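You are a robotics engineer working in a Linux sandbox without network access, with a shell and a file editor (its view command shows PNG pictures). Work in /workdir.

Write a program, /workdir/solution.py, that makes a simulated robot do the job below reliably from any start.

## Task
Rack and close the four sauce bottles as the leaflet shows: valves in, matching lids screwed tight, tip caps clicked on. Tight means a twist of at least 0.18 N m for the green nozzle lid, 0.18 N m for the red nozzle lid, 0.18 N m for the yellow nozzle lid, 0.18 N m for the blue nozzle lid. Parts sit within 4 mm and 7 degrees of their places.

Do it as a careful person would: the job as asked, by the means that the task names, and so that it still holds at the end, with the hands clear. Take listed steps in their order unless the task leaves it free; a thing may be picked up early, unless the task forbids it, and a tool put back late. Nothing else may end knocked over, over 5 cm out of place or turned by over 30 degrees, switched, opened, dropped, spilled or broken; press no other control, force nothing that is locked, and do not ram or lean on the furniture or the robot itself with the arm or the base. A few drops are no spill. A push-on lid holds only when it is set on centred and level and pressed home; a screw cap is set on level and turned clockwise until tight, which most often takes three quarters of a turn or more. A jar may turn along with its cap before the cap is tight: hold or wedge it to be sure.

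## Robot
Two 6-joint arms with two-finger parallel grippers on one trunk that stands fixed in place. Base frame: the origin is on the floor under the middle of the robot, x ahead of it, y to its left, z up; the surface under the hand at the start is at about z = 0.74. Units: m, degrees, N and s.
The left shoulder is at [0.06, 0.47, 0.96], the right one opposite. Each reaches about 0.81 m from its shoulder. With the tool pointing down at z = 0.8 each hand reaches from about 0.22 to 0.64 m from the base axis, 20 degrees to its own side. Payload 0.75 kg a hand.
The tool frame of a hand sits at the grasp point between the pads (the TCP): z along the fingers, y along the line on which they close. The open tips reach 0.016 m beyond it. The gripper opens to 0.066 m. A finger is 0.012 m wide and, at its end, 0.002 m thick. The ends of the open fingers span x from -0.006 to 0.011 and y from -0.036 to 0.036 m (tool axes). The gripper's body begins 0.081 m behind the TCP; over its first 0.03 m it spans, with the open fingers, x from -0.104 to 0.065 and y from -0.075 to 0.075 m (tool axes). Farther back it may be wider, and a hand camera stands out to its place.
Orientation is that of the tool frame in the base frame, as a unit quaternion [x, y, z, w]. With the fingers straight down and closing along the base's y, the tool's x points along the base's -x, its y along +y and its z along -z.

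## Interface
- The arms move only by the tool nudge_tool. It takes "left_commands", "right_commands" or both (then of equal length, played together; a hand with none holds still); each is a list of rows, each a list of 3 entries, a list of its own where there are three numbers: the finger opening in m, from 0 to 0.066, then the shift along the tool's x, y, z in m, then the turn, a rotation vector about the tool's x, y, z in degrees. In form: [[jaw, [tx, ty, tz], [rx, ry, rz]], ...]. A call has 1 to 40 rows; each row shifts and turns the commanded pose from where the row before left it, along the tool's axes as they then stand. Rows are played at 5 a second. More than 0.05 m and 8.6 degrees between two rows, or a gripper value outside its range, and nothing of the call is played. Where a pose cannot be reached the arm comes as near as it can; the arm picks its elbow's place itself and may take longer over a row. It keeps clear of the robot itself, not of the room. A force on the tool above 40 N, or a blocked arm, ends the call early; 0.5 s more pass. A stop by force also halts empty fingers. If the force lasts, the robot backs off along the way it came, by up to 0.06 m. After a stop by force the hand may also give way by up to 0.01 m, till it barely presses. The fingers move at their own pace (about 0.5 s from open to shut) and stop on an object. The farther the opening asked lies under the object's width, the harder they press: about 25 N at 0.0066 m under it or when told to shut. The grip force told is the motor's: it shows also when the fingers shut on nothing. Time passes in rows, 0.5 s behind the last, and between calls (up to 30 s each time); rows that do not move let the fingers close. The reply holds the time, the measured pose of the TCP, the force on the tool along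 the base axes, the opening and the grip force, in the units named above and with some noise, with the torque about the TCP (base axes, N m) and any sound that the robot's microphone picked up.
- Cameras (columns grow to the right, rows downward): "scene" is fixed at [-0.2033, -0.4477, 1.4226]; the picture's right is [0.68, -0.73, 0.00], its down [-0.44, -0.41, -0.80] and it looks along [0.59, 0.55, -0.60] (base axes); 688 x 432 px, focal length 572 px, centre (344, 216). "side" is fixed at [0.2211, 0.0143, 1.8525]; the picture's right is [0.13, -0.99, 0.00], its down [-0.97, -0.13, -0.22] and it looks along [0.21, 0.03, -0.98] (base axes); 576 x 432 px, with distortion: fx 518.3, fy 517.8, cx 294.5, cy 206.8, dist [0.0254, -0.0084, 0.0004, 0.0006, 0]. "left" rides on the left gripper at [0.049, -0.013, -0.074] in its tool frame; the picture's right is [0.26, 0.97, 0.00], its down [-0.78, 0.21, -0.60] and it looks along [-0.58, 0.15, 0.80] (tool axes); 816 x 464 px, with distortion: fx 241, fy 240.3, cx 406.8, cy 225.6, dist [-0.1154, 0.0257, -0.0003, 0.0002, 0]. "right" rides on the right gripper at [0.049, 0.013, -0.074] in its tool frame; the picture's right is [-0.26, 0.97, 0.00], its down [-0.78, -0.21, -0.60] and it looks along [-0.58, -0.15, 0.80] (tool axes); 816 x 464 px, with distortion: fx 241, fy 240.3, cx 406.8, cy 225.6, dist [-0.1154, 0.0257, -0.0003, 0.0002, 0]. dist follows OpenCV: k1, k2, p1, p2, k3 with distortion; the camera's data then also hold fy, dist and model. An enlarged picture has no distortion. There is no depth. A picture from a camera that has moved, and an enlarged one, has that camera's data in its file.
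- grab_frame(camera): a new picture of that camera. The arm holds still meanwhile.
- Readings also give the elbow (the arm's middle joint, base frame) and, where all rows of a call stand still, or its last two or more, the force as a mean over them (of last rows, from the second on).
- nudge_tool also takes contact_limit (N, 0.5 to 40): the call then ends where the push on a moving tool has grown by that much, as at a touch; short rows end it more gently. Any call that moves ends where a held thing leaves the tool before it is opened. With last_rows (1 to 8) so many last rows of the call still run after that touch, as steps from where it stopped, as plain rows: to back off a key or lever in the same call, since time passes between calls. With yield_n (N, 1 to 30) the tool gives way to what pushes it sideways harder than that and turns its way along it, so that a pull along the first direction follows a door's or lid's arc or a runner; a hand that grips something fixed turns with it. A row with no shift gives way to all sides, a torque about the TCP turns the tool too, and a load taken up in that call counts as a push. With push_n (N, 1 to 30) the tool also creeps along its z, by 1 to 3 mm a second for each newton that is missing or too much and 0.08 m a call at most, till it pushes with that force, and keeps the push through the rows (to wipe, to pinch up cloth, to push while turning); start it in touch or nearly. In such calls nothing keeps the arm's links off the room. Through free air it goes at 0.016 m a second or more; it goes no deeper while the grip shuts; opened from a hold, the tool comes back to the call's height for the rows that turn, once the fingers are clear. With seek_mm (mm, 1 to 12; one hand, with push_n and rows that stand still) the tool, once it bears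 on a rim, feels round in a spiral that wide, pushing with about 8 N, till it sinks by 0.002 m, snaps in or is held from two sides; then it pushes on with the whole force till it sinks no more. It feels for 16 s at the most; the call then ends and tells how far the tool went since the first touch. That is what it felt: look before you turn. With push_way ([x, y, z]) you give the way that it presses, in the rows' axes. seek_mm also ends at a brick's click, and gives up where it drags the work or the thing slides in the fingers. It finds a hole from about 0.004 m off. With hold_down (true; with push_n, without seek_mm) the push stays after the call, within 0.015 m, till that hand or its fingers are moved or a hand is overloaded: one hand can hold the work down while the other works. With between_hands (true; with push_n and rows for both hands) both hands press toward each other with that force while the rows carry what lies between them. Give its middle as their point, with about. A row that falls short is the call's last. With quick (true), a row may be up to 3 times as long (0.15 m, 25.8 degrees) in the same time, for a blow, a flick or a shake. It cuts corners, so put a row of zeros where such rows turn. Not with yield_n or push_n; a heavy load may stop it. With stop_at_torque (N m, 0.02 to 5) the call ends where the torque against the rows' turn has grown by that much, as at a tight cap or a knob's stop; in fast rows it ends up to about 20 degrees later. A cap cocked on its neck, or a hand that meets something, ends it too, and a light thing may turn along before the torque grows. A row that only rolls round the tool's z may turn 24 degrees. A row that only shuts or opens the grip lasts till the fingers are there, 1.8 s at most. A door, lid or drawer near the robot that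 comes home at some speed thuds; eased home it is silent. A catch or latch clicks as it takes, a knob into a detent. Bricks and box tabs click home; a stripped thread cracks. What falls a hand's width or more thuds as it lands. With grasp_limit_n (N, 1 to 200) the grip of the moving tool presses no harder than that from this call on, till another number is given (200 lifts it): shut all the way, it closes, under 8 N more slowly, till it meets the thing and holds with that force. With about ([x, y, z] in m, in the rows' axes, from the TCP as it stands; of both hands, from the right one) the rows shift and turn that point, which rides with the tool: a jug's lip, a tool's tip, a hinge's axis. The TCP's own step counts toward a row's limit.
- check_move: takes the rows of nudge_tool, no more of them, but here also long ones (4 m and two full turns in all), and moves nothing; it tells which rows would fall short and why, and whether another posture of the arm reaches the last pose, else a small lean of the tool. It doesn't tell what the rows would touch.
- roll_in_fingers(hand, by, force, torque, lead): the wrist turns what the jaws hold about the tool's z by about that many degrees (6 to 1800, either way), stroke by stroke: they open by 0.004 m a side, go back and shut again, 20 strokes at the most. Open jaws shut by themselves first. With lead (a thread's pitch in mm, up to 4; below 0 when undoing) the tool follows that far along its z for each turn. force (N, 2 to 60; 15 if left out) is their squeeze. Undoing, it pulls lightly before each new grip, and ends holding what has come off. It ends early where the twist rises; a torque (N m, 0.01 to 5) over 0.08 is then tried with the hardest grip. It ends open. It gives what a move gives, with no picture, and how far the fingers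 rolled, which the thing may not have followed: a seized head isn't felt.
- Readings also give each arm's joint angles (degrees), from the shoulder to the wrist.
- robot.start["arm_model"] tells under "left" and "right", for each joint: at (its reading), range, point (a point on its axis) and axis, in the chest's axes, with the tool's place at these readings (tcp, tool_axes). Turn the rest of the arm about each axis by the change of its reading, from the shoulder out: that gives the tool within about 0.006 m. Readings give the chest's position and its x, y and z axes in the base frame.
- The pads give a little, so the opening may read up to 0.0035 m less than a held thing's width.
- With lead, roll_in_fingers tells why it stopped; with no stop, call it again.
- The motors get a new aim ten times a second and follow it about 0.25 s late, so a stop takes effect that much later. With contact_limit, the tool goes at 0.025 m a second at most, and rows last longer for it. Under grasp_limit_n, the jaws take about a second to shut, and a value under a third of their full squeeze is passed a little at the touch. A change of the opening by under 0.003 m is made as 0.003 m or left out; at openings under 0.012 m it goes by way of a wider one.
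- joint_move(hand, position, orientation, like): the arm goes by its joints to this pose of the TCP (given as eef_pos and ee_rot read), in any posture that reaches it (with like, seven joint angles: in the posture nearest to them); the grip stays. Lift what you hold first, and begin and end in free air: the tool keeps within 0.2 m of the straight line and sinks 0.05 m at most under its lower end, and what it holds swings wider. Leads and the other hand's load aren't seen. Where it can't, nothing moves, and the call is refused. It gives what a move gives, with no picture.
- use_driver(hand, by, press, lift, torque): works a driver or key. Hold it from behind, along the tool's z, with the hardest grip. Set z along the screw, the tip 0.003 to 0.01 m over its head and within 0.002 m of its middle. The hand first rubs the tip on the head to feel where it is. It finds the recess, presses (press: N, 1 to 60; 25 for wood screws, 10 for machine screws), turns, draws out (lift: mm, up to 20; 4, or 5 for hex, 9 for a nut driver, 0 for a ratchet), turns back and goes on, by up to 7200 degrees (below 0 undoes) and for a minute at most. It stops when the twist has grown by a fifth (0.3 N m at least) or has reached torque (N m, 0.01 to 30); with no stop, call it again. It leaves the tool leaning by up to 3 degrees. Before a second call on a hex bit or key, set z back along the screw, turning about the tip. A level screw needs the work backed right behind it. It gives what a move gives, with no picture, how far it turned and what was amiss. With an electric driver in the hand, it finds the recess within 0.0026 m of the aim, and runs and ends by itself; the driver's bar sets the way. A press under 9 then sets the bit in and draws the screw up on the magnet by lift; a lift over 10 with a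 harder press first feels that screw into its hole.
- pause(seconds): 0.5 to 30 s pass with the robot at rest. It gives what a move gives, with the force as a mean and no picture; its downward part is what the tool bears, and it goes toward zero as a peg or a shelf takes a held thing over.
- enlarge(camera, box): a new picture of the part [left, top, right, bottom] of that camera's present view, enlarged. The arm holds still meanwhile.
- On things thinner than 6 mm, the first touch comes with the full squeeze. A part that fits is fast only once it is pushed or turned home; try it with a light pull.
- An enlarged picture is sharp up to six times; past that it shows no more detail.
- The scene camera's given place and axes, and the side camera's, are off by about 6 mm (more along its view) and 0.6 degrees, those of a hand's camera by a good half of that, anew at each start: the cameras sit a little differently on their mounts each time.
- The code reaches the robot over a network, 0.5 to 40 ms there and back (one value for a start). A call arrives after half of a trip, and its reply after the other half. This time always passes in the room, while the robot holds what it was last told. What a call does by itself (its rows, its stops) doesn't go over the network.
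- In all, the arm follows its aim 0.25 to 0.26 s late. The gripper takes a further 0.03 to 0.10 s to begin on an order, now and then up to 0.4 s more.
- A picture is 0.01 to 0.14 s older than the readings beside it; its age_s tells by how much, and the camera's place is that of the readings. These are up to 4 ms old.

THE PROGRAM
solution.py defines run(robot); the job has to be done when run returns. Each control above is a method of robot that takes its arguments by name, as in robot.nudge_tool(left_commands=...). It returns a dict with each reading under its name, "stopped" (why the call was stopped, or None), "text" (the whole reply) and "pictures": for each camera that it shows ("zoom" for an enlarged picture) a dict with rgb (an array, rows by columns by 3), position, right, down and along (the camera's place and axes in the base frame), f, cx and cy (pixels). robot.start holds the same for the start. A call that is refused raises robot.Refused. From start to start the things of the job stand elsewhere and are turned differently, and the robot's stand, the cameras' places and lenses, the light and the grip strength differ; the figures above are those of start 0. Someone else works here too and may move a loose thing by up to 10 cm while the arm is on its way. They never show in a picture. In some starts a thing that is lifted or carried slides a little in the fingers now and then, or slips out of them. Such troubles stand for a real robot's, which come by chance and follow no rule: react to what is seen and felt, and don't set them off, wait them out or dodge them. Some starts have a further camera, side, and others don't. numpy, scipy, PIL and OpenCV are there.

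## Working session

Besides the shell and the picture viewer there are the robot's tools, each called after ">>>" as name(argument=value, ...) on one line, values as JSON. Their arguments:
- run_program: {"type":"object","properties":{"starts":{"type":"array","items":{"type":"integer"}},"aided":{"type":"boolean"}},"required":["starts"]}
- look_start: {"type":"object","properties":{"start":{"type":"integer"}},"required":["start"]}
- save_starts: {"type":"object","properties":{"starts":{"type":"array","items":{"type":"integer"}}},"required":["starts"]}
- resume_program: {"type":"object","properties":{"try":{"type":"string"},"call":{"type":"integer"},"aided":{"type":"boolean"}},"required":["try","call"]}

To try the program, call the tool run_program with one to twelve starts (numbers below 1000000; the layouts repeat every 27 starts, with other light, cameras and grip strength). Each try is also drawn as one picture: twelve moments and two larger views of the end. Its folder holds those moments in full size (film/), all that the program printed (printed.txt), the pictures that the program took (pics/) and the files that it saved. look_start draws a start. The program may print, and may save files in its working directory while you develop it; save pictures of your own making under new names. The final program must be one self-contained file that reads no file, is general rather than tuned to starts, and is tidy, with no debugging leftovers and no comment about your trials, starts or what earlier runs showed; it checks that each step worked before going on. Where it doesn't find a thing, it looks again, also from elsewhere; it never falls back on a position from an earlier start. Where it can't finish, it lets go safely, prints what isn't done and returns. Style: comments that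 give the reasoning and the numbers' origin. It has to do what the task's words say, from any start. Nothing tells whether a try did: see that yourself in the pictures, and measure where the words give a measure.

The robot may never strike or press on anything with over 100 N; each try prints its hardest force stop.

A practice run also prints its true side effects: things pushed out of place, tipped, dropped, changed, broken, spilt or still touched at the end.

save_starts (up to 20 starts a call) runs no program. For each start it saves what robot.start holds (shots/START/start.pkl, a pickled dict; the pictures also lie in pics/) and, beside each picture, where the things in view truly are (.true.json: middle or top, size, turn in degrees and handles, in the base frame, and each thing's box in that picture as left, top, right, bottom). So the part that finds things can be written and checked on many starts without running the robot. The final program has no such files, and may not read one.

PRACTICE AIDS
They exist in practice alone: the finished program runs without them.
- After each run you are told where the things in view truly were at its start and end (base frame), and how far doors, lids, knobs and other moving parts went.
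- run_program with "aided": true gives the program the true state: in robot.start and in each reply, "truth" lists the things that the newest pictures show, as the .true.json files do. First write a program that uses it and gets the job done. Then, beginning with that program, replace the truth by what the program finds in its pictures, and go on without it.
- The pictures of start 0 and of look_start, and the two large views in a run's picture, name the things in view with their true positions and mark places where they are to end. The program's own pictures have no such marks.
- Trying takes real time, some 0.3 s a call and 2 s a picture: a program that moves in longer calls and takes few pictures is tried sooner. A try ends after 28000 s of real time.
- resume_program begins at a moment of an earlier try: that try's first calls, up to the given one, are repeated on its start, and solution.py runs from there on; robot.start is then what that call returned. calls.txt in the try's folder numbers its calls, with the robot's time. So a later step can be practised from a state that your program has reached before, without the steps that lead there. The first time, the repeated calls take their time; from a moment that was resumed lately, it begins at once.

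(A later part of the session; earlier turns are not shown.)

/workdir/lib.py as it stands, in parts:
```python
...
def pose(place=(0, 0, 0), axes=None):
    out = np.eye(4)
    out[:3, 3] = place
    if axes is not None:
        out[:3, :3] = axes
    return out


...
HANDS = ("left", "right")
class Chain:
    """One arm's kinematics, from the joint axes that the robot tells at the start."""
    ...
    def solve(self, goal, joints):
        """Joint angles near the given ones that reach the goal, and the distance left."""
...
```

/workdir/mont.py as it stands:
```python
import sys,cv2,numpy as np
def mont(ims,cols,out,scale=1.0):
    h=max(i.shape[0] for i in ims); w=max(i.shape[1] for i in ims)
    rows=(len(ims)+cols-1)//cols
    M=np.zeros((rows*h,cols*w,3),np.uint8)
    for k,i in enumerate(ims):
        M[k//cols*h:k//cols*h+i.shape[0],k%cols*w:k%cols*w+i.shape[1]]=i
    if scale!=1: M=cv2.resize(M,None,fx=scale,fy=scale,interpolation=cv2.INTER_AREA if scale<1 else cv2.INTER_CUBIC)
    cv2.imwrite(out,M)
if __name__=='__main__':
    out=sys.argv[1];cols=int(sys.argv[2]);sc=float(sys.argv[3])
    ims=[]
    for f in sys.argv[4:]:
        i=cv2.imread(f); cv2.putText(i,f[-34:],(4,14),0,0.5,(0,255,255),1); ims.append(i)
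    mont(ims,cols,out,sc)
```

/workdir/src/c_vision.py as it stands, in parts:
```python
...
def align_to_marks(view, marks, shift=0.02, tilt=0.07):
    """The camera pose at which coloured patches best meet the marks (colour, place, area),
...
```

```bash
cd /workdir
cat > t5.py <<'E'
from dev import *
for run,s in(('004_start0',0),('006_start8',8),('006_start16',16)):
  st=pickle.load(open(f'shots/{s}/start.pkl','rb')); log=pickle.load(open(f'runs/{run}/log.pkl','rb'))
  for h in HANDS:
    ch=Chain(st['arm_model'][h],np.array([0,0,0.96])); prev=None; E=[]
    for l in log:
        if l['name']!='nudge_tool' or h+'_commands' not in l['args']: continue
        S=l['state']; q0=np.radians(S[h+'_joint angles'])[ch.real]
        qc,m=ch.solve(pose(*l['cmd'][h]),q0); q=ch.solve(pose(S[h+'_eef_pos'],Rotation.from_quat(S[h+'_ee_rot']).as_matrix()),q0)[0]
        if prev is not None: E.append(np.degrees(np.r_[qc-q,q-prev]))
        prev=q
    if len(E)<5: continue
    E=np.array(E)
    if s==0:
        for e in E[::3]: print(e[:6].round(2),e[6:].round(2))
    else:
        print(s,h)
        for j in range(6):
            a=E[E[:,6+j]>1,j];b=E[E[:,6+j]<-1,j]; print('  ',j,'up',np.median(a).round(2),a.std().round(2),'down',np.median(b).round(2),b.std().round(2))
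E
python3 t5.py
python3 - <<'E'
from dev import *
ims=[]
for f in ['runs/005_start0/pics/026_right.png','runs/005_start0/pics/066_left.png']:
    i=cv2.imread(f); i=(255*(i/255.)**0.55).astype(np.uint8); ims.append(i[100:464,130:730])
mont(ims,2,'v/a.png',1.5)
E
```

```text
[ 0.03  0.06 -0.07  0.05  0.12 -0.09] [0. 0. 0. 0. 0. 0.]
[ 0.03  0.17 -0.37  0.31  0.24 -0.3 ] [ 0.01  0.03  0.08  0.38 -0.3  -0.41]
[-0.2   0.46 -0.56  0.41  0.12 -0.37] [-0.22  0.23 -0.42  0.2   0.19 -0.36]
[-0.01 -0.08  0.03  0.4   0.19 -0.41] [ 0.19 -0.03  0.06 -0.43 -0.1   0.48]
[ 0.12 -0.9   0.35  0.42  0.04 -0.49] [ 0.28 -0.04  0.37 -0.59 -0.12  0.72]
[ 0.17 -0.8   0.22  0.25 -0.04 -0.2 ] [ 0.31 -0.23  0.36 -0.4   0.01  0.59]
[ 0.06 -0.49 -0.14  0.16  0.17 -0.11] [-0.01 -0.02  0.03  0.08 -0.03 -0.22]
[-0.1   0.32 -0.7   0.21  0.28 -0.04] [-0.28  0.03 -0.37  0.32  0.1  -0.51]
[ 0.21  0.64 -0.88  0.27  0.38 -0.21] [ 0.06  0.16 -0.21 -0.28 -0.08  0.59]
[ 0.21  0.49 -0.61  0.22  0.25 -0.07] [ 0.28  0.24 -0.41 -0.31  0.04  0.45]
[-0.2  -0.24  0.34  0.36 -0.1  -0.24] [-0.37  0.04 -0.06  0.51  0.13 -0.95]
[-0.14 -0.83  0.42  0.31 -0.06 -0.29] [-0.15  0.    0.07  0.2   0.04 -0.29]
[-0.1  -0.87  0.26  0.36 -0.   -0.17] [-0.52 -0.18  0.34  0.47 -0.15 -0.85]
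[ 0.14 -0.28 -0.33  0.17  0.14 -0.17] [ 0.4  -0.03  0.03 -0.31  0.    0.5 ]
[ 0.31  0.33 -0.63  0.    0.2   0.14] [ 0.16  0.02 -0.45 -0.02  0.29  0.18]
[ 0.26 -0.2  -0.55  0.1   0.29 -0.12] [ 0.04  0.   -0.35 -0.04  0.34  0.07]
[ 0.1  -0.39 -0.4   0.18 -0.04 -0.22] [ 0.   -0.   -0.06 -0.    0.06  0.  ]
[ 0.09  0.16  0.25  0.24 -0.12 -0.3 ] [-0.01  0.05 -0.05 -0.04 -0.39  0.09]
[ 0.12  0.45  0.17  0.21  0.04 -0.22] [-0.02  0.12  0.28  0.02 -0.4  -0.03]
[ 0.08  0.44  0.42  0.18 -0.3  -0.24] [ 0.02  0.23  0.01 -0.02 -0.24  0.04]
[ 0.07 -0.08 -0.28  0.22  0.38 -0.09] [-0.01 -0.02  0.01  0.05  0.27 -0.27]
8 left
   0 up 0.05 0.19 down -0.11 0.45
   1 up 0.3 0.26 down -1.08 0.43
   2 up 0.38 0.6 down -0.44 0.5
   3 up 0.31 0.21 down -0.21 0.46
   4 up 0.08 0.31 down 0.1 0.34
   5 up 0.07 0.43 down -0.21 0.32
8 right
   0 up 0.16 0.17 down -0.0 0.54
   1 up 0.42 0.34 down -0.4 0.61
   2 up 0.16 0.62 down -0.76 0.51
   3 up 0.09 0.57 down -0.06 0.16
   4 up 0.36 0.44 down 0.04 0.2
   5 up 0.05 0.41 down -0.18 0.5
16 left
   0 up 0.1 0.12 down 0.19 0.66
   1 up 0.69 0.17 down -0.69 0.49
   2 up -0.3 0.58 down -0.98 0.43
   3 up -0.44 0.32 down -1.05 0.29
   4 up 0.31 0.35 down 0.39 0.27
   5 up 0.55 0.5 down 0.02 0.27
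16 right
   0 up -0.03 0.15 down 0.02 0.44
   1 up 0.25 0.24 down -1.26 0.56
   2 up 0.32 0.57 down -0.18 0.4
   3 up 0.87 0.31 down 0.03 0.57
   4 up 0.15 0.27 down -0.08 0.29
   5 up -0.02 0.42 down -0.47 0.3
```

View /workdir/v/a.png

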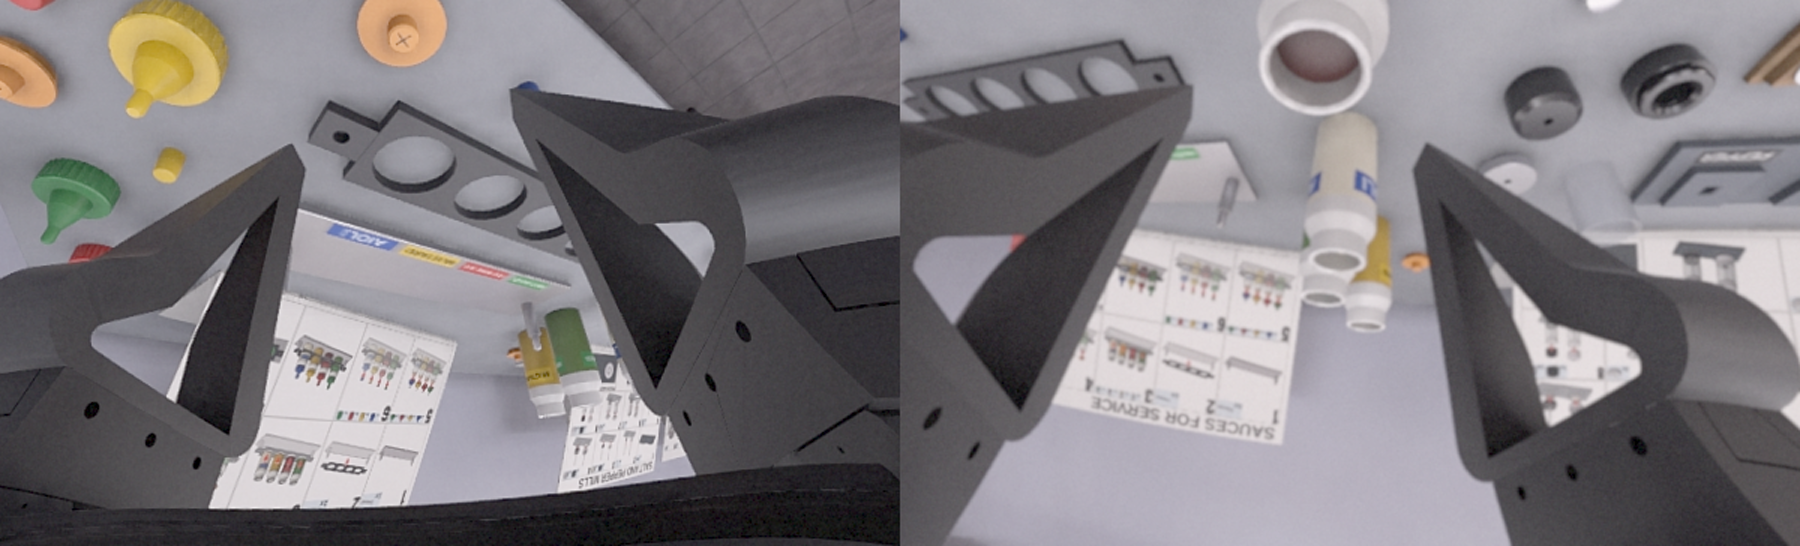

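```bash
cd /workdir; ls; cat build.sh; wc -l src/*.py dev.py exp/*.py
```

```text
ba.pkl
ba.py
build.sh
dev.py
exp
lib.py
mont.py
pics
prof_init.pkl
racks.pkl
runs
shots
solution.py
src
start0
t1.py
t2.py
t3.py
t4.py
t5.py
v
wide.pkl
#!/bin/bash
cd /workdir; cat src/*.py > lib.py; cat src/*.py "$@" > solution.py
   68 src/a_geom.py
  162 src/b_shapes.py
  259 src/c_vision.py
   45 src/d_arm.py
   48 dev.py
   52 exp/base.py
   23 exp/e1.py
   27 exp/e2.py
   26 exp/e3.py
  710 total
```

```bash
cd /workdir; cat src/a_geom.py src/b_shapes.py
```

```text
import itertools

import cv2
import numpy as np
from scipy.spatial import ConvexHull
from scipy.spatial.transform import Rotation

MM = 0.001
UP = np.array([0.0, 0.0, 1.0])
TABLE = 0.74


# ---------------------------------------------------------------- rigid poses

def turn(vector):
    """Rotation matrix of a rotation vector in radians."""
    return cv2.Rodrigues(np.asarray(vector, float))[0]


def turn_vector(matrix):
    return Rotation.from_matrix(matrix).as_rotvec()


def pose(place=(0, 0, 0), axes=None):
    out = np.eye(4)
    out[:3, 3] = place
    if axes is not None:
        out[:3, :3] = axes
    return out


def level(x, y, z=TABLE, yaw=0.0):
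    """Pose of an upright thing; yaw in radians."""
    return pose((x, y, z), turn((0, 0, yaw)))


def inv(frame):
    return pose(-frame[:3, :3].T @ frame[:3, 3], frame[:3, :3].T)


def carry(frame, points):
    return np.asarray(points, float) @ frame[:3, :3].T + frame[:3, 3]


def twist(delta):
    """Pose of a shift (first three numbers) and a rotation vector (last three)."""
    return pose(delta[:3], turn(delta[3:]))


def untwist(frame):
    return np.r_[frame[:3, 3], turn_vector(frame[:3, :3])]


def unit(vector):
    return vector / (np.linalg.norm(vector, axis=-1, keepdims=True) + 1e-12)


def lean(frame):
    """Degrees between a frame's z and the vertical."""
    return np.degrees(np.arccos(np.clip(frame[2, 2], -1, 1)))


def tool_axes(heading, tilt):
    """Tool axes with level jaws, tilted from straight down toward the heading (degrees)."""
    a, t = np.radians([heading, tilt])
    z = np.array([np.sin(t) * np.cos(a), np.sin(t) * np.sin(a), -np.cos(t)])
    y = np.array([-np.sin(a), np.cos(a), 0.0])
    return np.column_stack([np.cross(y, z), y, z])


# --------------------------------------------------------------------- shapes
# Every shape gives edges(eye): points and tangents of its edges as seen from
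# eye, and hides(eye, points): which points it covers. All in its own frame.

def line_edges(a, b, step):
    a, b = np.asarray(a, float), np.asarray(b, float)
    count = max(2, int(np.linalg.norm(b - a) / step))
    share = (np.arange(count)[:, None] + 0.5) / count
    return a + share * (b - a), np.tile(unit(b - a), (count, 1))


def ring_edges(centre, radius, step):
    angle = np.linspace(0, 2 * np.pi, max(12, int(2 * np.pi * radius / step)), endpoint=False)
    c, s = np.cos(angle), np.sin(angle)
    return np.add(centre, radius * np.c_[c, s, 0 * c]), np.c_[-s, c, 0 * c]


def loop_edges(corners, step):
    return [line_edges(a, b, step) for a, b in zip(corners, np.roll(corners, -1, axis=0))]


def join(edges):
    return np.vstack([e[0] for e in edges]), np.vstack([e[1] for e in edges])


class Round:
    """A body of revolution. profile: (radius, height) from the foot up;
    rings: the circles that show as edges; bore: one inside its mouth; all in mm."""

    def __init__(self, profile, rings, bore=None):
        self.bore = None if bore is None else np.array(bore) * MM
        self.profile = np.array(profile, float) * MM
        self.rings = np.array(rings, float) * MM
        self.radius = self.profile[:, 0].max()
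        self.height = self.profile[-1, 1]

    def edges(self, eye, step):
        found = [ring_edges((0, 0, z), r, step) for r, z in self.rings]
        far, bearing = np.hypot(eye[0], eye[1]), np.arctan2(eye[1], eye[0])
        for (r0, z0), (r1, z1) in zip(self.profile, self.profile[1:]):
            if z1 - z0 < 1.5 * MM:
                continue
            # The outline of a cone lies where its normal is square to the line of sight.
            cosine = (r0 + (r1 - r0) / (z1 - z0) * (eye[2] - z0)) / max(far, 1e-9)
            if abs(cosine) < 1:
                for angle in (bearing - np.arccos(cosine), bearing + np.arccos(cosine)):
                    c, s = np.cos(angle), np.sin(angle)
                    found.append(line_edges((r0 * c, r0 * s, z0), (r1 * c, r1 * s, z1), step))
        points, tangents = join(found)
        seen = ~self.hides(eye, points, -0.08 * MM)
        found = [(points[seen], tangents[seen])]
        if self.bore is not None and eye[2] > self.height:
            points, tangents = ring_edges((0, 0, self.bore[1]), self.bore[0], step)
            mouth = points + (eye - points) * (self.height - self.bore[1]) / (eye[2] - self.bore[1])
            seen = np.hypot(mouth[:, 0], mouth[:, 1]) < self.bore[0] + 1 * MM
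            found.append((points[seen], tangents[seen]))
        return join(found)

    def hides(self, eye, points, margin):
        ray = eye - points
        rise = np.where(np.abs(ray[:, 2]) < 1e-9, 1e-9, ray[:, 2])
        hidden = np.zeros(len(points), bool)
        for (r0, z0), (r1, z1) in zip(self.profile, self.profile[1:]):
            if z1 - z0 < 0.2 * MM:
                continue
            ends = (np.array([[z0 - margin], [z1 + margin]]) - points[:, 2]) / rise
            first, last = np.maximum(ends.min(0), 0), np.minimum(ends.max(0), 1)
            slope = (r1 - r0) / (z1 - z0)
            radius, growth = r0 + margin + slope * (points[:, 2] - z0), slope * rise
            # Squared distance from the axis less squared radius is a parabola along the ray.
            a = (ray[:, :2] ** 2).sum(1) - growth ** 2
            b = (points[:, :2] * ray[:, :2]).sum(1) - radius * growth
            c = (points[:, :2] ** 2).sum(1) - radius ** 2
            for t in (first, last, np.clip(-b / np.where(a > 1e-12, a, 1e-12), first, last)):
                hidden |= (first < last) & (a * t * t + 2 * b * t + c < 0)
        return hidden


class Slab:
    """A flat part: an outline (counter-clockwise), round holes (x, y, radius)
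    and printed rectangles (x0, x1, y0, y1) on its top, all in mm."""

    def __init__(self, outline, height, holes=(), prints=(), walls=True):
        self.outline = np.array(outline, float) * MM
        self.height = height * MM
        self.holes = np.array(holes, float).reshape(-1, 3) * MM
        self.prints = np.array(prints, float).reshape(-1, 4) * MM
        self.walls = walls

    def edges(self, eye, step):
        found = []
        for z in (self.height, 0.0) if self.walls else (self.height,):
            found += loop_edges(np.c_[self.outline, np.full(len(self.outline), z)], step)
            found += [ring_edges((x, y, z), r, step) for x, y, r in self.holes]
        for x0, x1, y0, y1 in self.prints:
            corners = np.c_[[x0, x1, x1, x0], [y0, y0, y1, y1], np.full(4, self.height)]
            found += loop_edges(corners, step)
        points, tangents = join(found)
        seen = ~self.hides(eye, points, -0.1 * MM)
        return points[seen], tangents[seen]

    def covers(self, xy, margin):
        inside = np.zeros(len(xy), bool)
        # Each outline here is a union of rectangles that straddle the x axis' line y = 0.
        for half in np.unique(np.abs(self.outline[:, 1])):
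            xs = self.outline[np.abs(self.outline[:, 1]) >= half, 0]
            inside |= ((np.abs(xy[:, 1]) < half + margin)
                       & (xy[:, 0] > xs.min() - margin) & (xy[:, 0] < xs.max() + margin))
        for x, y, r in self.holes:
            inside &= np.hypot(xy[:, 0] - x, xy[:, 1] - y) > r - margin
        return inside

    def hides(self, eye, points, margin):
        ray = eye - points
        rise = np.where(np.abs(ray[:, 2]) < 1e-9, 1e-9, ray[:, 2])
        hidden = np.zeros(len(points), bool)
        for z in np.array([0.02, 0.25, 0.5, 0.75, 0.98]) * self.height:
            t = (z - points[:, 2]) / rise
            hidden |= (t > 0) & (t < 1) & self.covers(points[:, :2] + t[:, None] * ray[:, :2], margin)
        return hidden


class Block:
    """A convex body given by its corners, with the corner pairs that show as edges."""

    def __init__(self, corners, lines=()):
        self.corners = np.array(corners, float)
        self.planes = ConvexHull(self.corners).equations
        self.lines = lines

    def edges(self, eye, step):
        return join([line_edges(self.corners[a], self.corners[b], step) for a, b in self.lines])

    def hides(self, eye, points, margin):
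        depth = points @ self.planes[:, :3].T + self.planes[:, 3] - margin
        rate = (eye - points) @ self.planes[:, :3].T
        t = -depth / np.where(np.abs(rate) < 1e-12, 1e-12, rate)
        enter = np.where(rate < 0, t, 0).max(1)
        leave = np.where(rate >= 0, t, 1).min(1)
        return np.maximum(enter, 0) < np.minimum(leave, 1)


# The parts' sizes in mm, measured in enlarged pictures from several sides.
BOTTLE = Round([(27.5, 0), (27.5, 106.1), (21, 117.4), (21, 133.3), (20.1, 134)],
               [(27.5, 0), (27.5, 91.9), (27.5, 106.1), (21, 117.4), (21, 133.3), (18.5, 134)], bore=(17, 132.5))
VALVE = Round([(16, 0), (16.5, 8.9), (20.6, 8.9), (20.6, 10.9), (7, 10.9), (7, 20.9), (6, 21.9)],
              [(16, 0), (20.6, 8.9), (20.6, 10.9), (7, 10.9), (7, 20.9), (6, 21.9)])
LID = Round([(25.3, 0), (25.3, 16.8), (24.6, 17.8), (13.45, 17.8), (11.1, 27.4), (4, 41.9), (4, 51), (2.6, 52.9)],
            [(25.3, 0), (25.3, 16.8), (24.6, 17.8), (13.45, 17.8), (4, 41.9), (2.6, 52.9)])
CAP = Round([(7.95, 0), (7.95, 10.1), (7.1, 18.3), (6.3, 19)], [(7.95, 0), (7.1, 18.3)])
POST = Round([(7.9, 0), (7.9, 42.5), (4.45, 42.5), (4.45, 57.2), (2.5, 61)], [(7.9, 0), (7.9, 42.5)])

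# The rack's frame: on the table midway between the posts, y along them, x away from the robot.
SLOTS = np.array([108, 36, -36, -108]) * MM
POSTS = np.array([162, -162]) * MM
BASE = Slab([(-61.6, -177.5), (41.3, -177.5), (41.3, 177.5), (-61.6, 177.5)], 9,
            prints=[(-59.3, -40.7, y - 33, y + 33) for y in SLOTS / MM], walls=False)
PLATE = Slab([(-35.9, -144), (-14.9, -144), (-14.9, -178), (14.9, -178), (14.9, -144), (35.9, -144),
              (35.9, 144), (14.9, 144), (14.9, 178), (-14.9, 178), (-14.9, 144), (-35.9, 144)], 10,
             holes=[(0, y, 28.45) for y in SLOTS / MM] + [(0, y, 5.2) for y in POSTS / MM])
```

```bash
cd /workdir; cat src/c_vision.py src/d_arm.py
```

```text
# --------------------------------------------------------------------- vision

COLOURS = ("green", "red", "yellow", "blue")
# Middle and half width of each colour's hue in degrees, after grey balance.
HUES = {"green": (130, 35), "red": (357, 13), "yellow": (45, 10), "blue": (226, 18), "orange": (23, 10)}


class View:
    """A picture, its lens, and where its camera is believed to be (eye)."""

    def __init__(self, picture, eye=None, gains=None):
        self.rgb = np.asarray(picture["rgb"])[:, :, :3].astype(np.float32)
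        self.size = np.array(self.rgb.shape[1::-1])
        self.focal = np.array([picture["f"], picture.get("fy", picture["f"])], float)
        # The given centre counts from the picture's corner, arrays from the first pixel's middle.
        self.centre = np.array([picture["cx"], picture["cy"]], float) - 0.5
        self.dist = np.array(picture["dist"], float) if picture.get("dist") is not None else np.zeros(5)
        self.told = pose(picture["position"], Rotation.from_matrix(np.column_stack(
            [picture["right"], picture["down"], picture["along"]])).as_matrix())
        self.eye = self.told if eye is None else eye
        self.gains = np.ones(3, np.float32) if gains is None else gains
        self.smooth = cv2.GaussianBlur(self.rgb, (0, 0), 0.8)

    def pixels(self, local):
        """Pixels of points in the camera's frame; far outside the picture for those behind it."""
        xy = local[:, :2] / np.maximum(local[:, 2:], 1e-3)
        r2 = (xy ** 2).sum(1, keepdims=True)
        k1, k2, p1, p2, k3 = self.dist
        x, y, r = xy[:, :1], xy[:, 1:], np.minimum(r2, 6.0)
        bent = xy * (1 + r * (k1 + r * (k2 + r * k3))) + (r2 < 6) * np.hstack(
            [2 * p1 * x * y + p2 * (r + 2 * x * x), p1 * (r + 2 * y * y) + 2 * p2 * x * y])
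        return np.where(local[:, 2:] > 1e-3, bent * self.focal + self.centre, -1e5)

    def project(self, points):
        return self.pixels(carry(inv(self.eye), np.atleast_2d(points)))

    def rays(self, uv):
        """Unit lines of sight through pixels, in the camera's frame."""
        lens = np.array([[self.focal[0], 0, self.centre[0]], [0, self.focal[1], self.centre[1]], [0, 0, 1]])
        xy = cv2.undistortPointsIter(np.array(uv, float).reshape(-1, 1, 2), lens, self.dist, None, None,
                                     (cv2.TERM_CRITERIA_COUNT, 30, 0))[:, 0]
        return unit(np.c_[xy, np.ones(len(xy))])

    def at_height(self, uv, z):
        rays = self.rays(uv) @ self.eye[:3, :3].T
        return self.eye[:3, 3] + rays * (z - self.eye[2, 3]) / np.minimum(rays[:, 2:], -1e-3)

    def inside(self, uv, border=3):
        return ((uv > border) & (uv < self.size - 1 - border)).all(1)

    def sample(self, image, uv):
        grid = uv.astype(np.float32).reshape(len(uv), -1, 2)
        return cv2.remap(image, grid[..., 0], grid[..., 1], cv2.INTER_LINEAR, borderMode=cv2.BORDER_REPLICATE)

    def balance(self, points):
        """Set the gains that make the bare table, seen at most of these points, grey."""
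        uv = self.project(points)
        uv = uv[self.inside(uv)]
        if len(uv) > 30:
            seen = self.sample(self.smooth, uv)[:, 0]
            bright = seen[seen.sum(1) >= np.percentile(seen.sum(1), 45)] + 1
            tint = np.median(bright / bright.mean(1, keepdims=True), axis=0)
            self.gains = (1 / tint).astype(np.float32)

    def mask(self, colour):
        """1 where the picture has that colour, else 0."""
        if not hasattr(self, "hsv"):
            self.hsv = cv2.cvtColor(self.smooth * self.gains / 255, cv2.COLOR_RGB2HSV)
        middle, width = HUES[colour]
        hue, saturation, value = cv2.split(self.hsv)
        return ((np.abs((hue - middle + 180) % 360 - 180) < width) & (saturation > 0.33)
                & (saturation * value > 0.05)).astype(np.float32)


def visible_edges(view, frame, bodies, blockers, spacing):
    """Edge points and tangents of bodies ((shape, pose) in frame) that the view can show."""
    eye = view.eye[:3, 3]
    placed = [(shape, frame @ at) for shape, at in bodies]
    found = []
    for index, (shape, at) in enumerate(placed):
        local = carry(inv(at), eye)
        distance = max(0.05, np.linalg.norm(local - UP * getattr(shape, "height", 0) / 2))
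        step = spacing * min(distance, 0.25 * distance + 0.75 * abs(local[2]) + 0.03) / view.focal[0]
        points, tangents = shape.edges(local, max(step, 0.25 * MM))
        points, tangents = carry(at, points), tangents @ at[:3, :3].T
        keep = view.inside(view.project(points))
        points, tangents = points[keep], tangents[keep]
        others = [(b, -0.3 * MM) for k, b in enumerate(placed) if k != index] + [(b, 0.8 * MM) for b in blockers]
        for (other, other_at), margin in others:
            if len(points):
                back = inv(other_at)
                keep = ~other.hides(carry(back, eye), carry(back, points), margin)
                points, tangents = points[keep], tangents[keep]
        found.append((points, tangents))
    points, tangents = join(found)
    return carry(inv(frame), points), tangents @ frame[:3, :3]


def edge_normals(view, frame, points, tangents):
    uv = view.project(carry(frame, points))
    along = unit(view.project(carry(frame, points + 1e-4 * tangents)) - uv)
    return uv, along, along[:, ::-1] * [1, -1]


def edge_candidates(view, uv, along, across, reach):
    """Offsets and strengths of the colour edges within reach pixels across each point."""
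    offsets = np.arange(-reach - 2, reach + 3.0)
    line = uv[:, None] + offsets[None, :, None] * across[:, None]
    colour = sum(view.sample(view.smooth, line + k * along[:, None]) for k in (-1.5, 0, 1.5)) / 3
    # The square root evens out the contrast of bright and of dim pictures.
    slope = np.linalg.norm(colour[:, 2:] - colour[:, :-2], axis=2) / np.sqrt(colour.mean(2)[:, 1:-1] + 30)
    left, middle, right = slope[:, :-2], slope[:, 1:-1], slope[:, 2:]
    peak = (middle >= left) & (middle > right)
    where = offsets[2:-2] + 0.5 * (left - right) / np.minimum(left - 2 * middle + right, -1e-6) * peak
    noise = max(0.12, 1.5 * np.median(slope))
    return where, peak * np.clip((middle - noise) / (middle + 3 * noise), 0, 1)


class Fit:
    """A fitted pose, the share of the edge points that were met, their number,
    and the pose's covariance in its own axes."""

    def __init__(self, frame, share=0.0, count=0, covariance=None):
        self.frame, self.share, self.count = frame, share, count
        self.covariance = np.eye(6) if covariance is None else covariance


def refine(view, frame, bodies, spread, blockers=(), reach=6, prior=None):
    """Fit the pose of a rigid group of bodies to the picture's edges. spread: how far it
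    may lie from the prior pose, along and about its own axes (m, radians)."""
    prior = frame if prior is None else prior
    stiffness = np.diag(1 / np.square(spread))
    fit = Fit(frame)
    for width in (reach / 2, max(reach / 4, 1), 1.0):
        points, tangents = visible_edges(view, frame, bodies, blockers, 3)
        if len(points) < 12:
            return Fit(frame)
        keep = np.linspace(0, len(points) - 1, min(len(points), 900)).astype(int)
        points, tangents = points[keep], tangents[keep]
        uv, along, across = edge_normals(view, frame, points, tangents)
        where, strength = edge_candidates(view, uv, along, across, int(2 * width + 2))

        def shift(at):
            return ((view.project(carry(at, points)) - uv) * across).sum(1)

        slopes = np.column_stack([shift(frame @ twist(1e-5 * axis)) / 1e-5 for axis in np.eye(6)])
        for sigma in np.linspace(width, max(0.6, width / 2), 6):
            # Each point is drawn to its candidates by their strength and nearness, or to none.
            gaps = where - shift(frame)[:, None]
            pull = strength * np.exp(-0.5 * (gaps / sigma) ** 2)
            total = pull.sum(1) + 1e-9
            # Neighbouring points share their errors, so about 60 count as independent.
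            weight = total / (total + 0.1) / sigma ** 2 * min(1, 60 / len(points)) * 4
            normal = slopes.T @ (weight[:, None] * slopes) + stiffness
            force = slopes.T @ (weight * (pull * gaps).sum(1) / total) - stiffness @ untwist(inv(prior) @ frame)
            frame = frame @ twist(np.linalg.solve(normal, force))
        met = ((np.abs(where - shift(frame)[:, None]) < 1.3) & (strength > 0.1)).any(1)
        fit = Fit(frame, met.mean(), int(met.sum()), np.linalg.inv(normal))
    return fit


def search(view, frame, bodies, blockers, reach, depth=0.0, colour=None):
    """The pose, shifted by up to reach across the line of sight and depth along it,
    at which the bodies' edges best meet edges of the same direction (and colour)."""
    points, tangents = visible_edges(view, frame, bodies, blockers, 6)
    if len(points) < 10:
        return frame
    keep = np.linspace(0, len(points) - 1, min(len(points), 160)).astype(int)
    points, tangents = points[keep], tangents[keep]
    sight = carry(frame, points.mean(0)) - view.eye[:3, 3]
    distance = np.linalg.norm(sight)
    grain = max(1.0, reach * view.focal[0] / distance / 14)
    maps = direction_maps(view, grain, colour)
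    across = edge_normals(view, frame, points, tangents)[2]
    bins = np.rint(np.arctan2(across[:, 1], across[:, 0]) / np.pi * len(maps)).astype(int) % len(maps)
    sight = sight / distance
    side = unit(np.cross(sight, view.eye[:3, 1]))
    step = grain * distance / view.focal[0]
    extent = np.ptp(carry(frame, points), axis=0).max() / 2
    deeper = step * distance / extent
    grid = np.arange(-int(reach / step), int(reach / step) + 1) * step
    depths = np.arange(-int(depth / deeper + 0.5), int(depth / deeper + 0.5) + 1) * deeper
    moves = np.array(list(itertools.product(grid, grid, depths))) @ np.array([side, np.cross(sight, side), sight])
    uv = view.project((carry(frame, points)[None] + moves[:, None]).reshape(-1, 3))
    cells = np.rint((uv + 0.5) / grain - 0.5).astype(int).reshape(len(moves), -1, 2)
    valid = ((cells >= 0) & (cells < maps.shape[:0:-1])).all(2)
    cells *= valid[..., None]
    score = np.where(valid, maps[bins, cells[..., 1], cells[..., 0]], 0.15).mean(1)
    score -= 0.03 * (np.linalg.norm(moves, axis=1) / max(reach, depth)) ** 2
    return pose(moves[score.argmax()]) @ frame


def direction_maps(view, grain, colour):
    """For eight directions, how plainly an edge runs across each cell of grain pixels."""
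    def shrunk(image):
        return cv2.resize(image, None, fx=1 / grain, fy=1 / grain, interpolation=cv2.INTER_AREA)

    image = np.sqrt(shrunk(view.smooth) + 30)
    gx, gy = cv2.Sobel(image, -1, 1, 0, scale=0.25), cv2.Sobel(image, -1, 0, 1, scale=0.25)
    maps = []
    for angle in np.arange(8) * np.pi / 8:
        c, s = np.cos(angle), np.sin(angle)
        clear = np.maximum(np.linalg.norm(c * gx + s * gy, axis=2) - np.linalg.norm(c * gy - s * gx, axis=2), 0)
        maps.append(clear / (clear + 0.6))
    maps = np.array(maps, np.float32)
    if colour:
        near = cv2.dilate(shrunk(view.mask(colour)), np.ones((3, 3)))
        maps *= 0.3 + 0.7 * near
    return maps


def blobs(view, colour, least=4):
    """Middle (pixels) and area of each patch of that colour; lettering on labels is closed over."""
    mask = cv2.morphologyEx(view.mask(colour).astype(np.uint8), cv2.MORPH_CLOSE, np.ones((3, 3)))
    found = []
    for contour in cv2.findContours(mask, cv2.RETR_EXTERNAL, cv2.CHAIN_APPROX_NONE)[0]:
        moments = cv2.moments(cv2.convexHull(contour))
        if moments["m00"] >= least:
            found.append((moments["m10"] / moments["m00"], moments["m01"] / moments["m00"], moments["m00"]))
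    return np.array(found).reshape(-1, 3)


def align_to_marks(view, marks, shift=0.02, tilt=0.07):
    """The camera pose at which coloured patches best meet the marks (colour, place, area),
    and how many of them are met. The pose may be off by shift (m) and tilt (radians)."""
    patches = {colour: blobs(view, colour) for colour in {m[0] for m in marks}}
    places = np.array([m[1] for m in marks])
    pairs, seen = [], []
    for index, (colour, place, area) in enumerate(marks):
        sight = carry(inv(view.eye), place)
        if len(patches[colour]) and view.inside(view.project(place), -30)[0]:
            rays = view.rays(patches[colour][:, :2])
            # Solid angles: a pixel off the axis sees less, and the lens' barrel gives some of it back.
            ratio = patches[colour][:, 2] / view.focal.prod() * rays[:, 2] ** 2 / (area / (sight @ sight))
            near = rays @ unit(sight) > np.cos(2 * tilt + 2 * shift / np.linalg.norm(sight))
            for ray in rays[near & (ratio > 0.15) & (ratio < 3)]:
                pairs.append(index)
                seen.append(ray)
    best = (0.0, 0, view.eye)
    pairs, seen = np.array(pairs, int), np.array(seen)
    stiffness = np.diag(np.repeat([shift, tilt], 3) ** -2.0)
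    for first in range(len(pairs)):
        delta, weight = np.zeros(6), np.eye(len(pairs))[first]
        for width in (0.06, 0.05, 0.04, 0.03, 0.02, 0.02, 0.02):
            def misses(d):
                return unit(carry(inv(view.eye @ twist(d)), places[pairs])) - seen
            miss = misses(delta)
            slopes = np.stack([(misses(delta + 1e-5 * axis) - miss) / 1e-5 for axis in np.eye(6)], 2)
            normal = np.einsum("n,nia,nib->ab", weight, slopes, slopes) / 0.015 ** 2 + stiffness
            delta = delta - np.linalg.solve(
                normal, np.einsum("n,nia,ni->a", weight, slopes, miss) / 0.015 ** 2 + stiffness @ delta)
            weight = np.exp(-0.5 * (misses(delta) ** 2).sum(1) / width ** 2)
        met = np.array([weight[pairs == index].max() for index in set(pairs)])
        score = met.sum() - 0.1 * delta @ stiffness @ delta
        if score > best[0]:
            best = (score, int((met > 0.4).sum()), view.eye @ twist(delta))
    return best[2], best[1]


# ----------------------------------------------------------------- arm models

HANDS = ("left", "right")


class Chain:
    """One arm's kinematics, from the joint axes that the robot tells at the start."""

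    def __init__(self, model, chest):
        real = [k for k, axis in enumerate(model["axis"]) if any(axis)]
        self.real = real
        self.home = np.radians(model["at"])[real]
        self.limits = np.radians(model["range"])[real]
        self.axes = unit(np.array(model["axis"], float)[real])
        self.points = np.array(model["point"])[real] + chest
        self.tool = pose(np.add(model["tcp"], chest), Rotation.from_matrix(np.array(model["tool_axes"]).T).as_matrix())
        self.shoulder = self.points[1]

    def links(self, joints):
        """The tool's pose and each joint's point and axis at these joint angles."""
        moved, points, axes = np.eye(4), [], []
        for point, axis, angle in zip(self.points, self.axes, joints - self.home):
            points.append(carry(moved, point))
            axes.append(moved[:3, :3] @ axis)
            axes_turn = turn(axis * angle)
            moved = moved @ pose(point - axes_turn @ point, axes_turn)
        return moved @ self.tool, np.array(points), np.array(axes)

    def jacobian(self, joints):
        tool, points, axes = self.links(joints)
        return tool, np.hstack([np.cross(axes, tool[:3, 3] - points), axes]).T

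    def solve(self, goal, joints):
        """Joint angles near the given ones that reach the goal, and the distance left."""
        joints = np.array(joints, float)
        for _ in range(40):
            tool, slopes = self.jacobian(joints)
            miss = np.r_[goal[:3, 3] - tool[:3, 3], turn_vector(goal[:3, :3] @ tool[:3, :3].T)]
            if np.abs(miss).max() < 1e-5:
                break
            step = np.linalg.solve(slopes.T @ slopes + 1e-5 * np.eye(6), slopes.T @ miss)
            joints = np.clip(joints + step * min(1, 0.4 / np.abs(step).max()), *self.limits.T)
        return joints, np.abs(miss).max()
```

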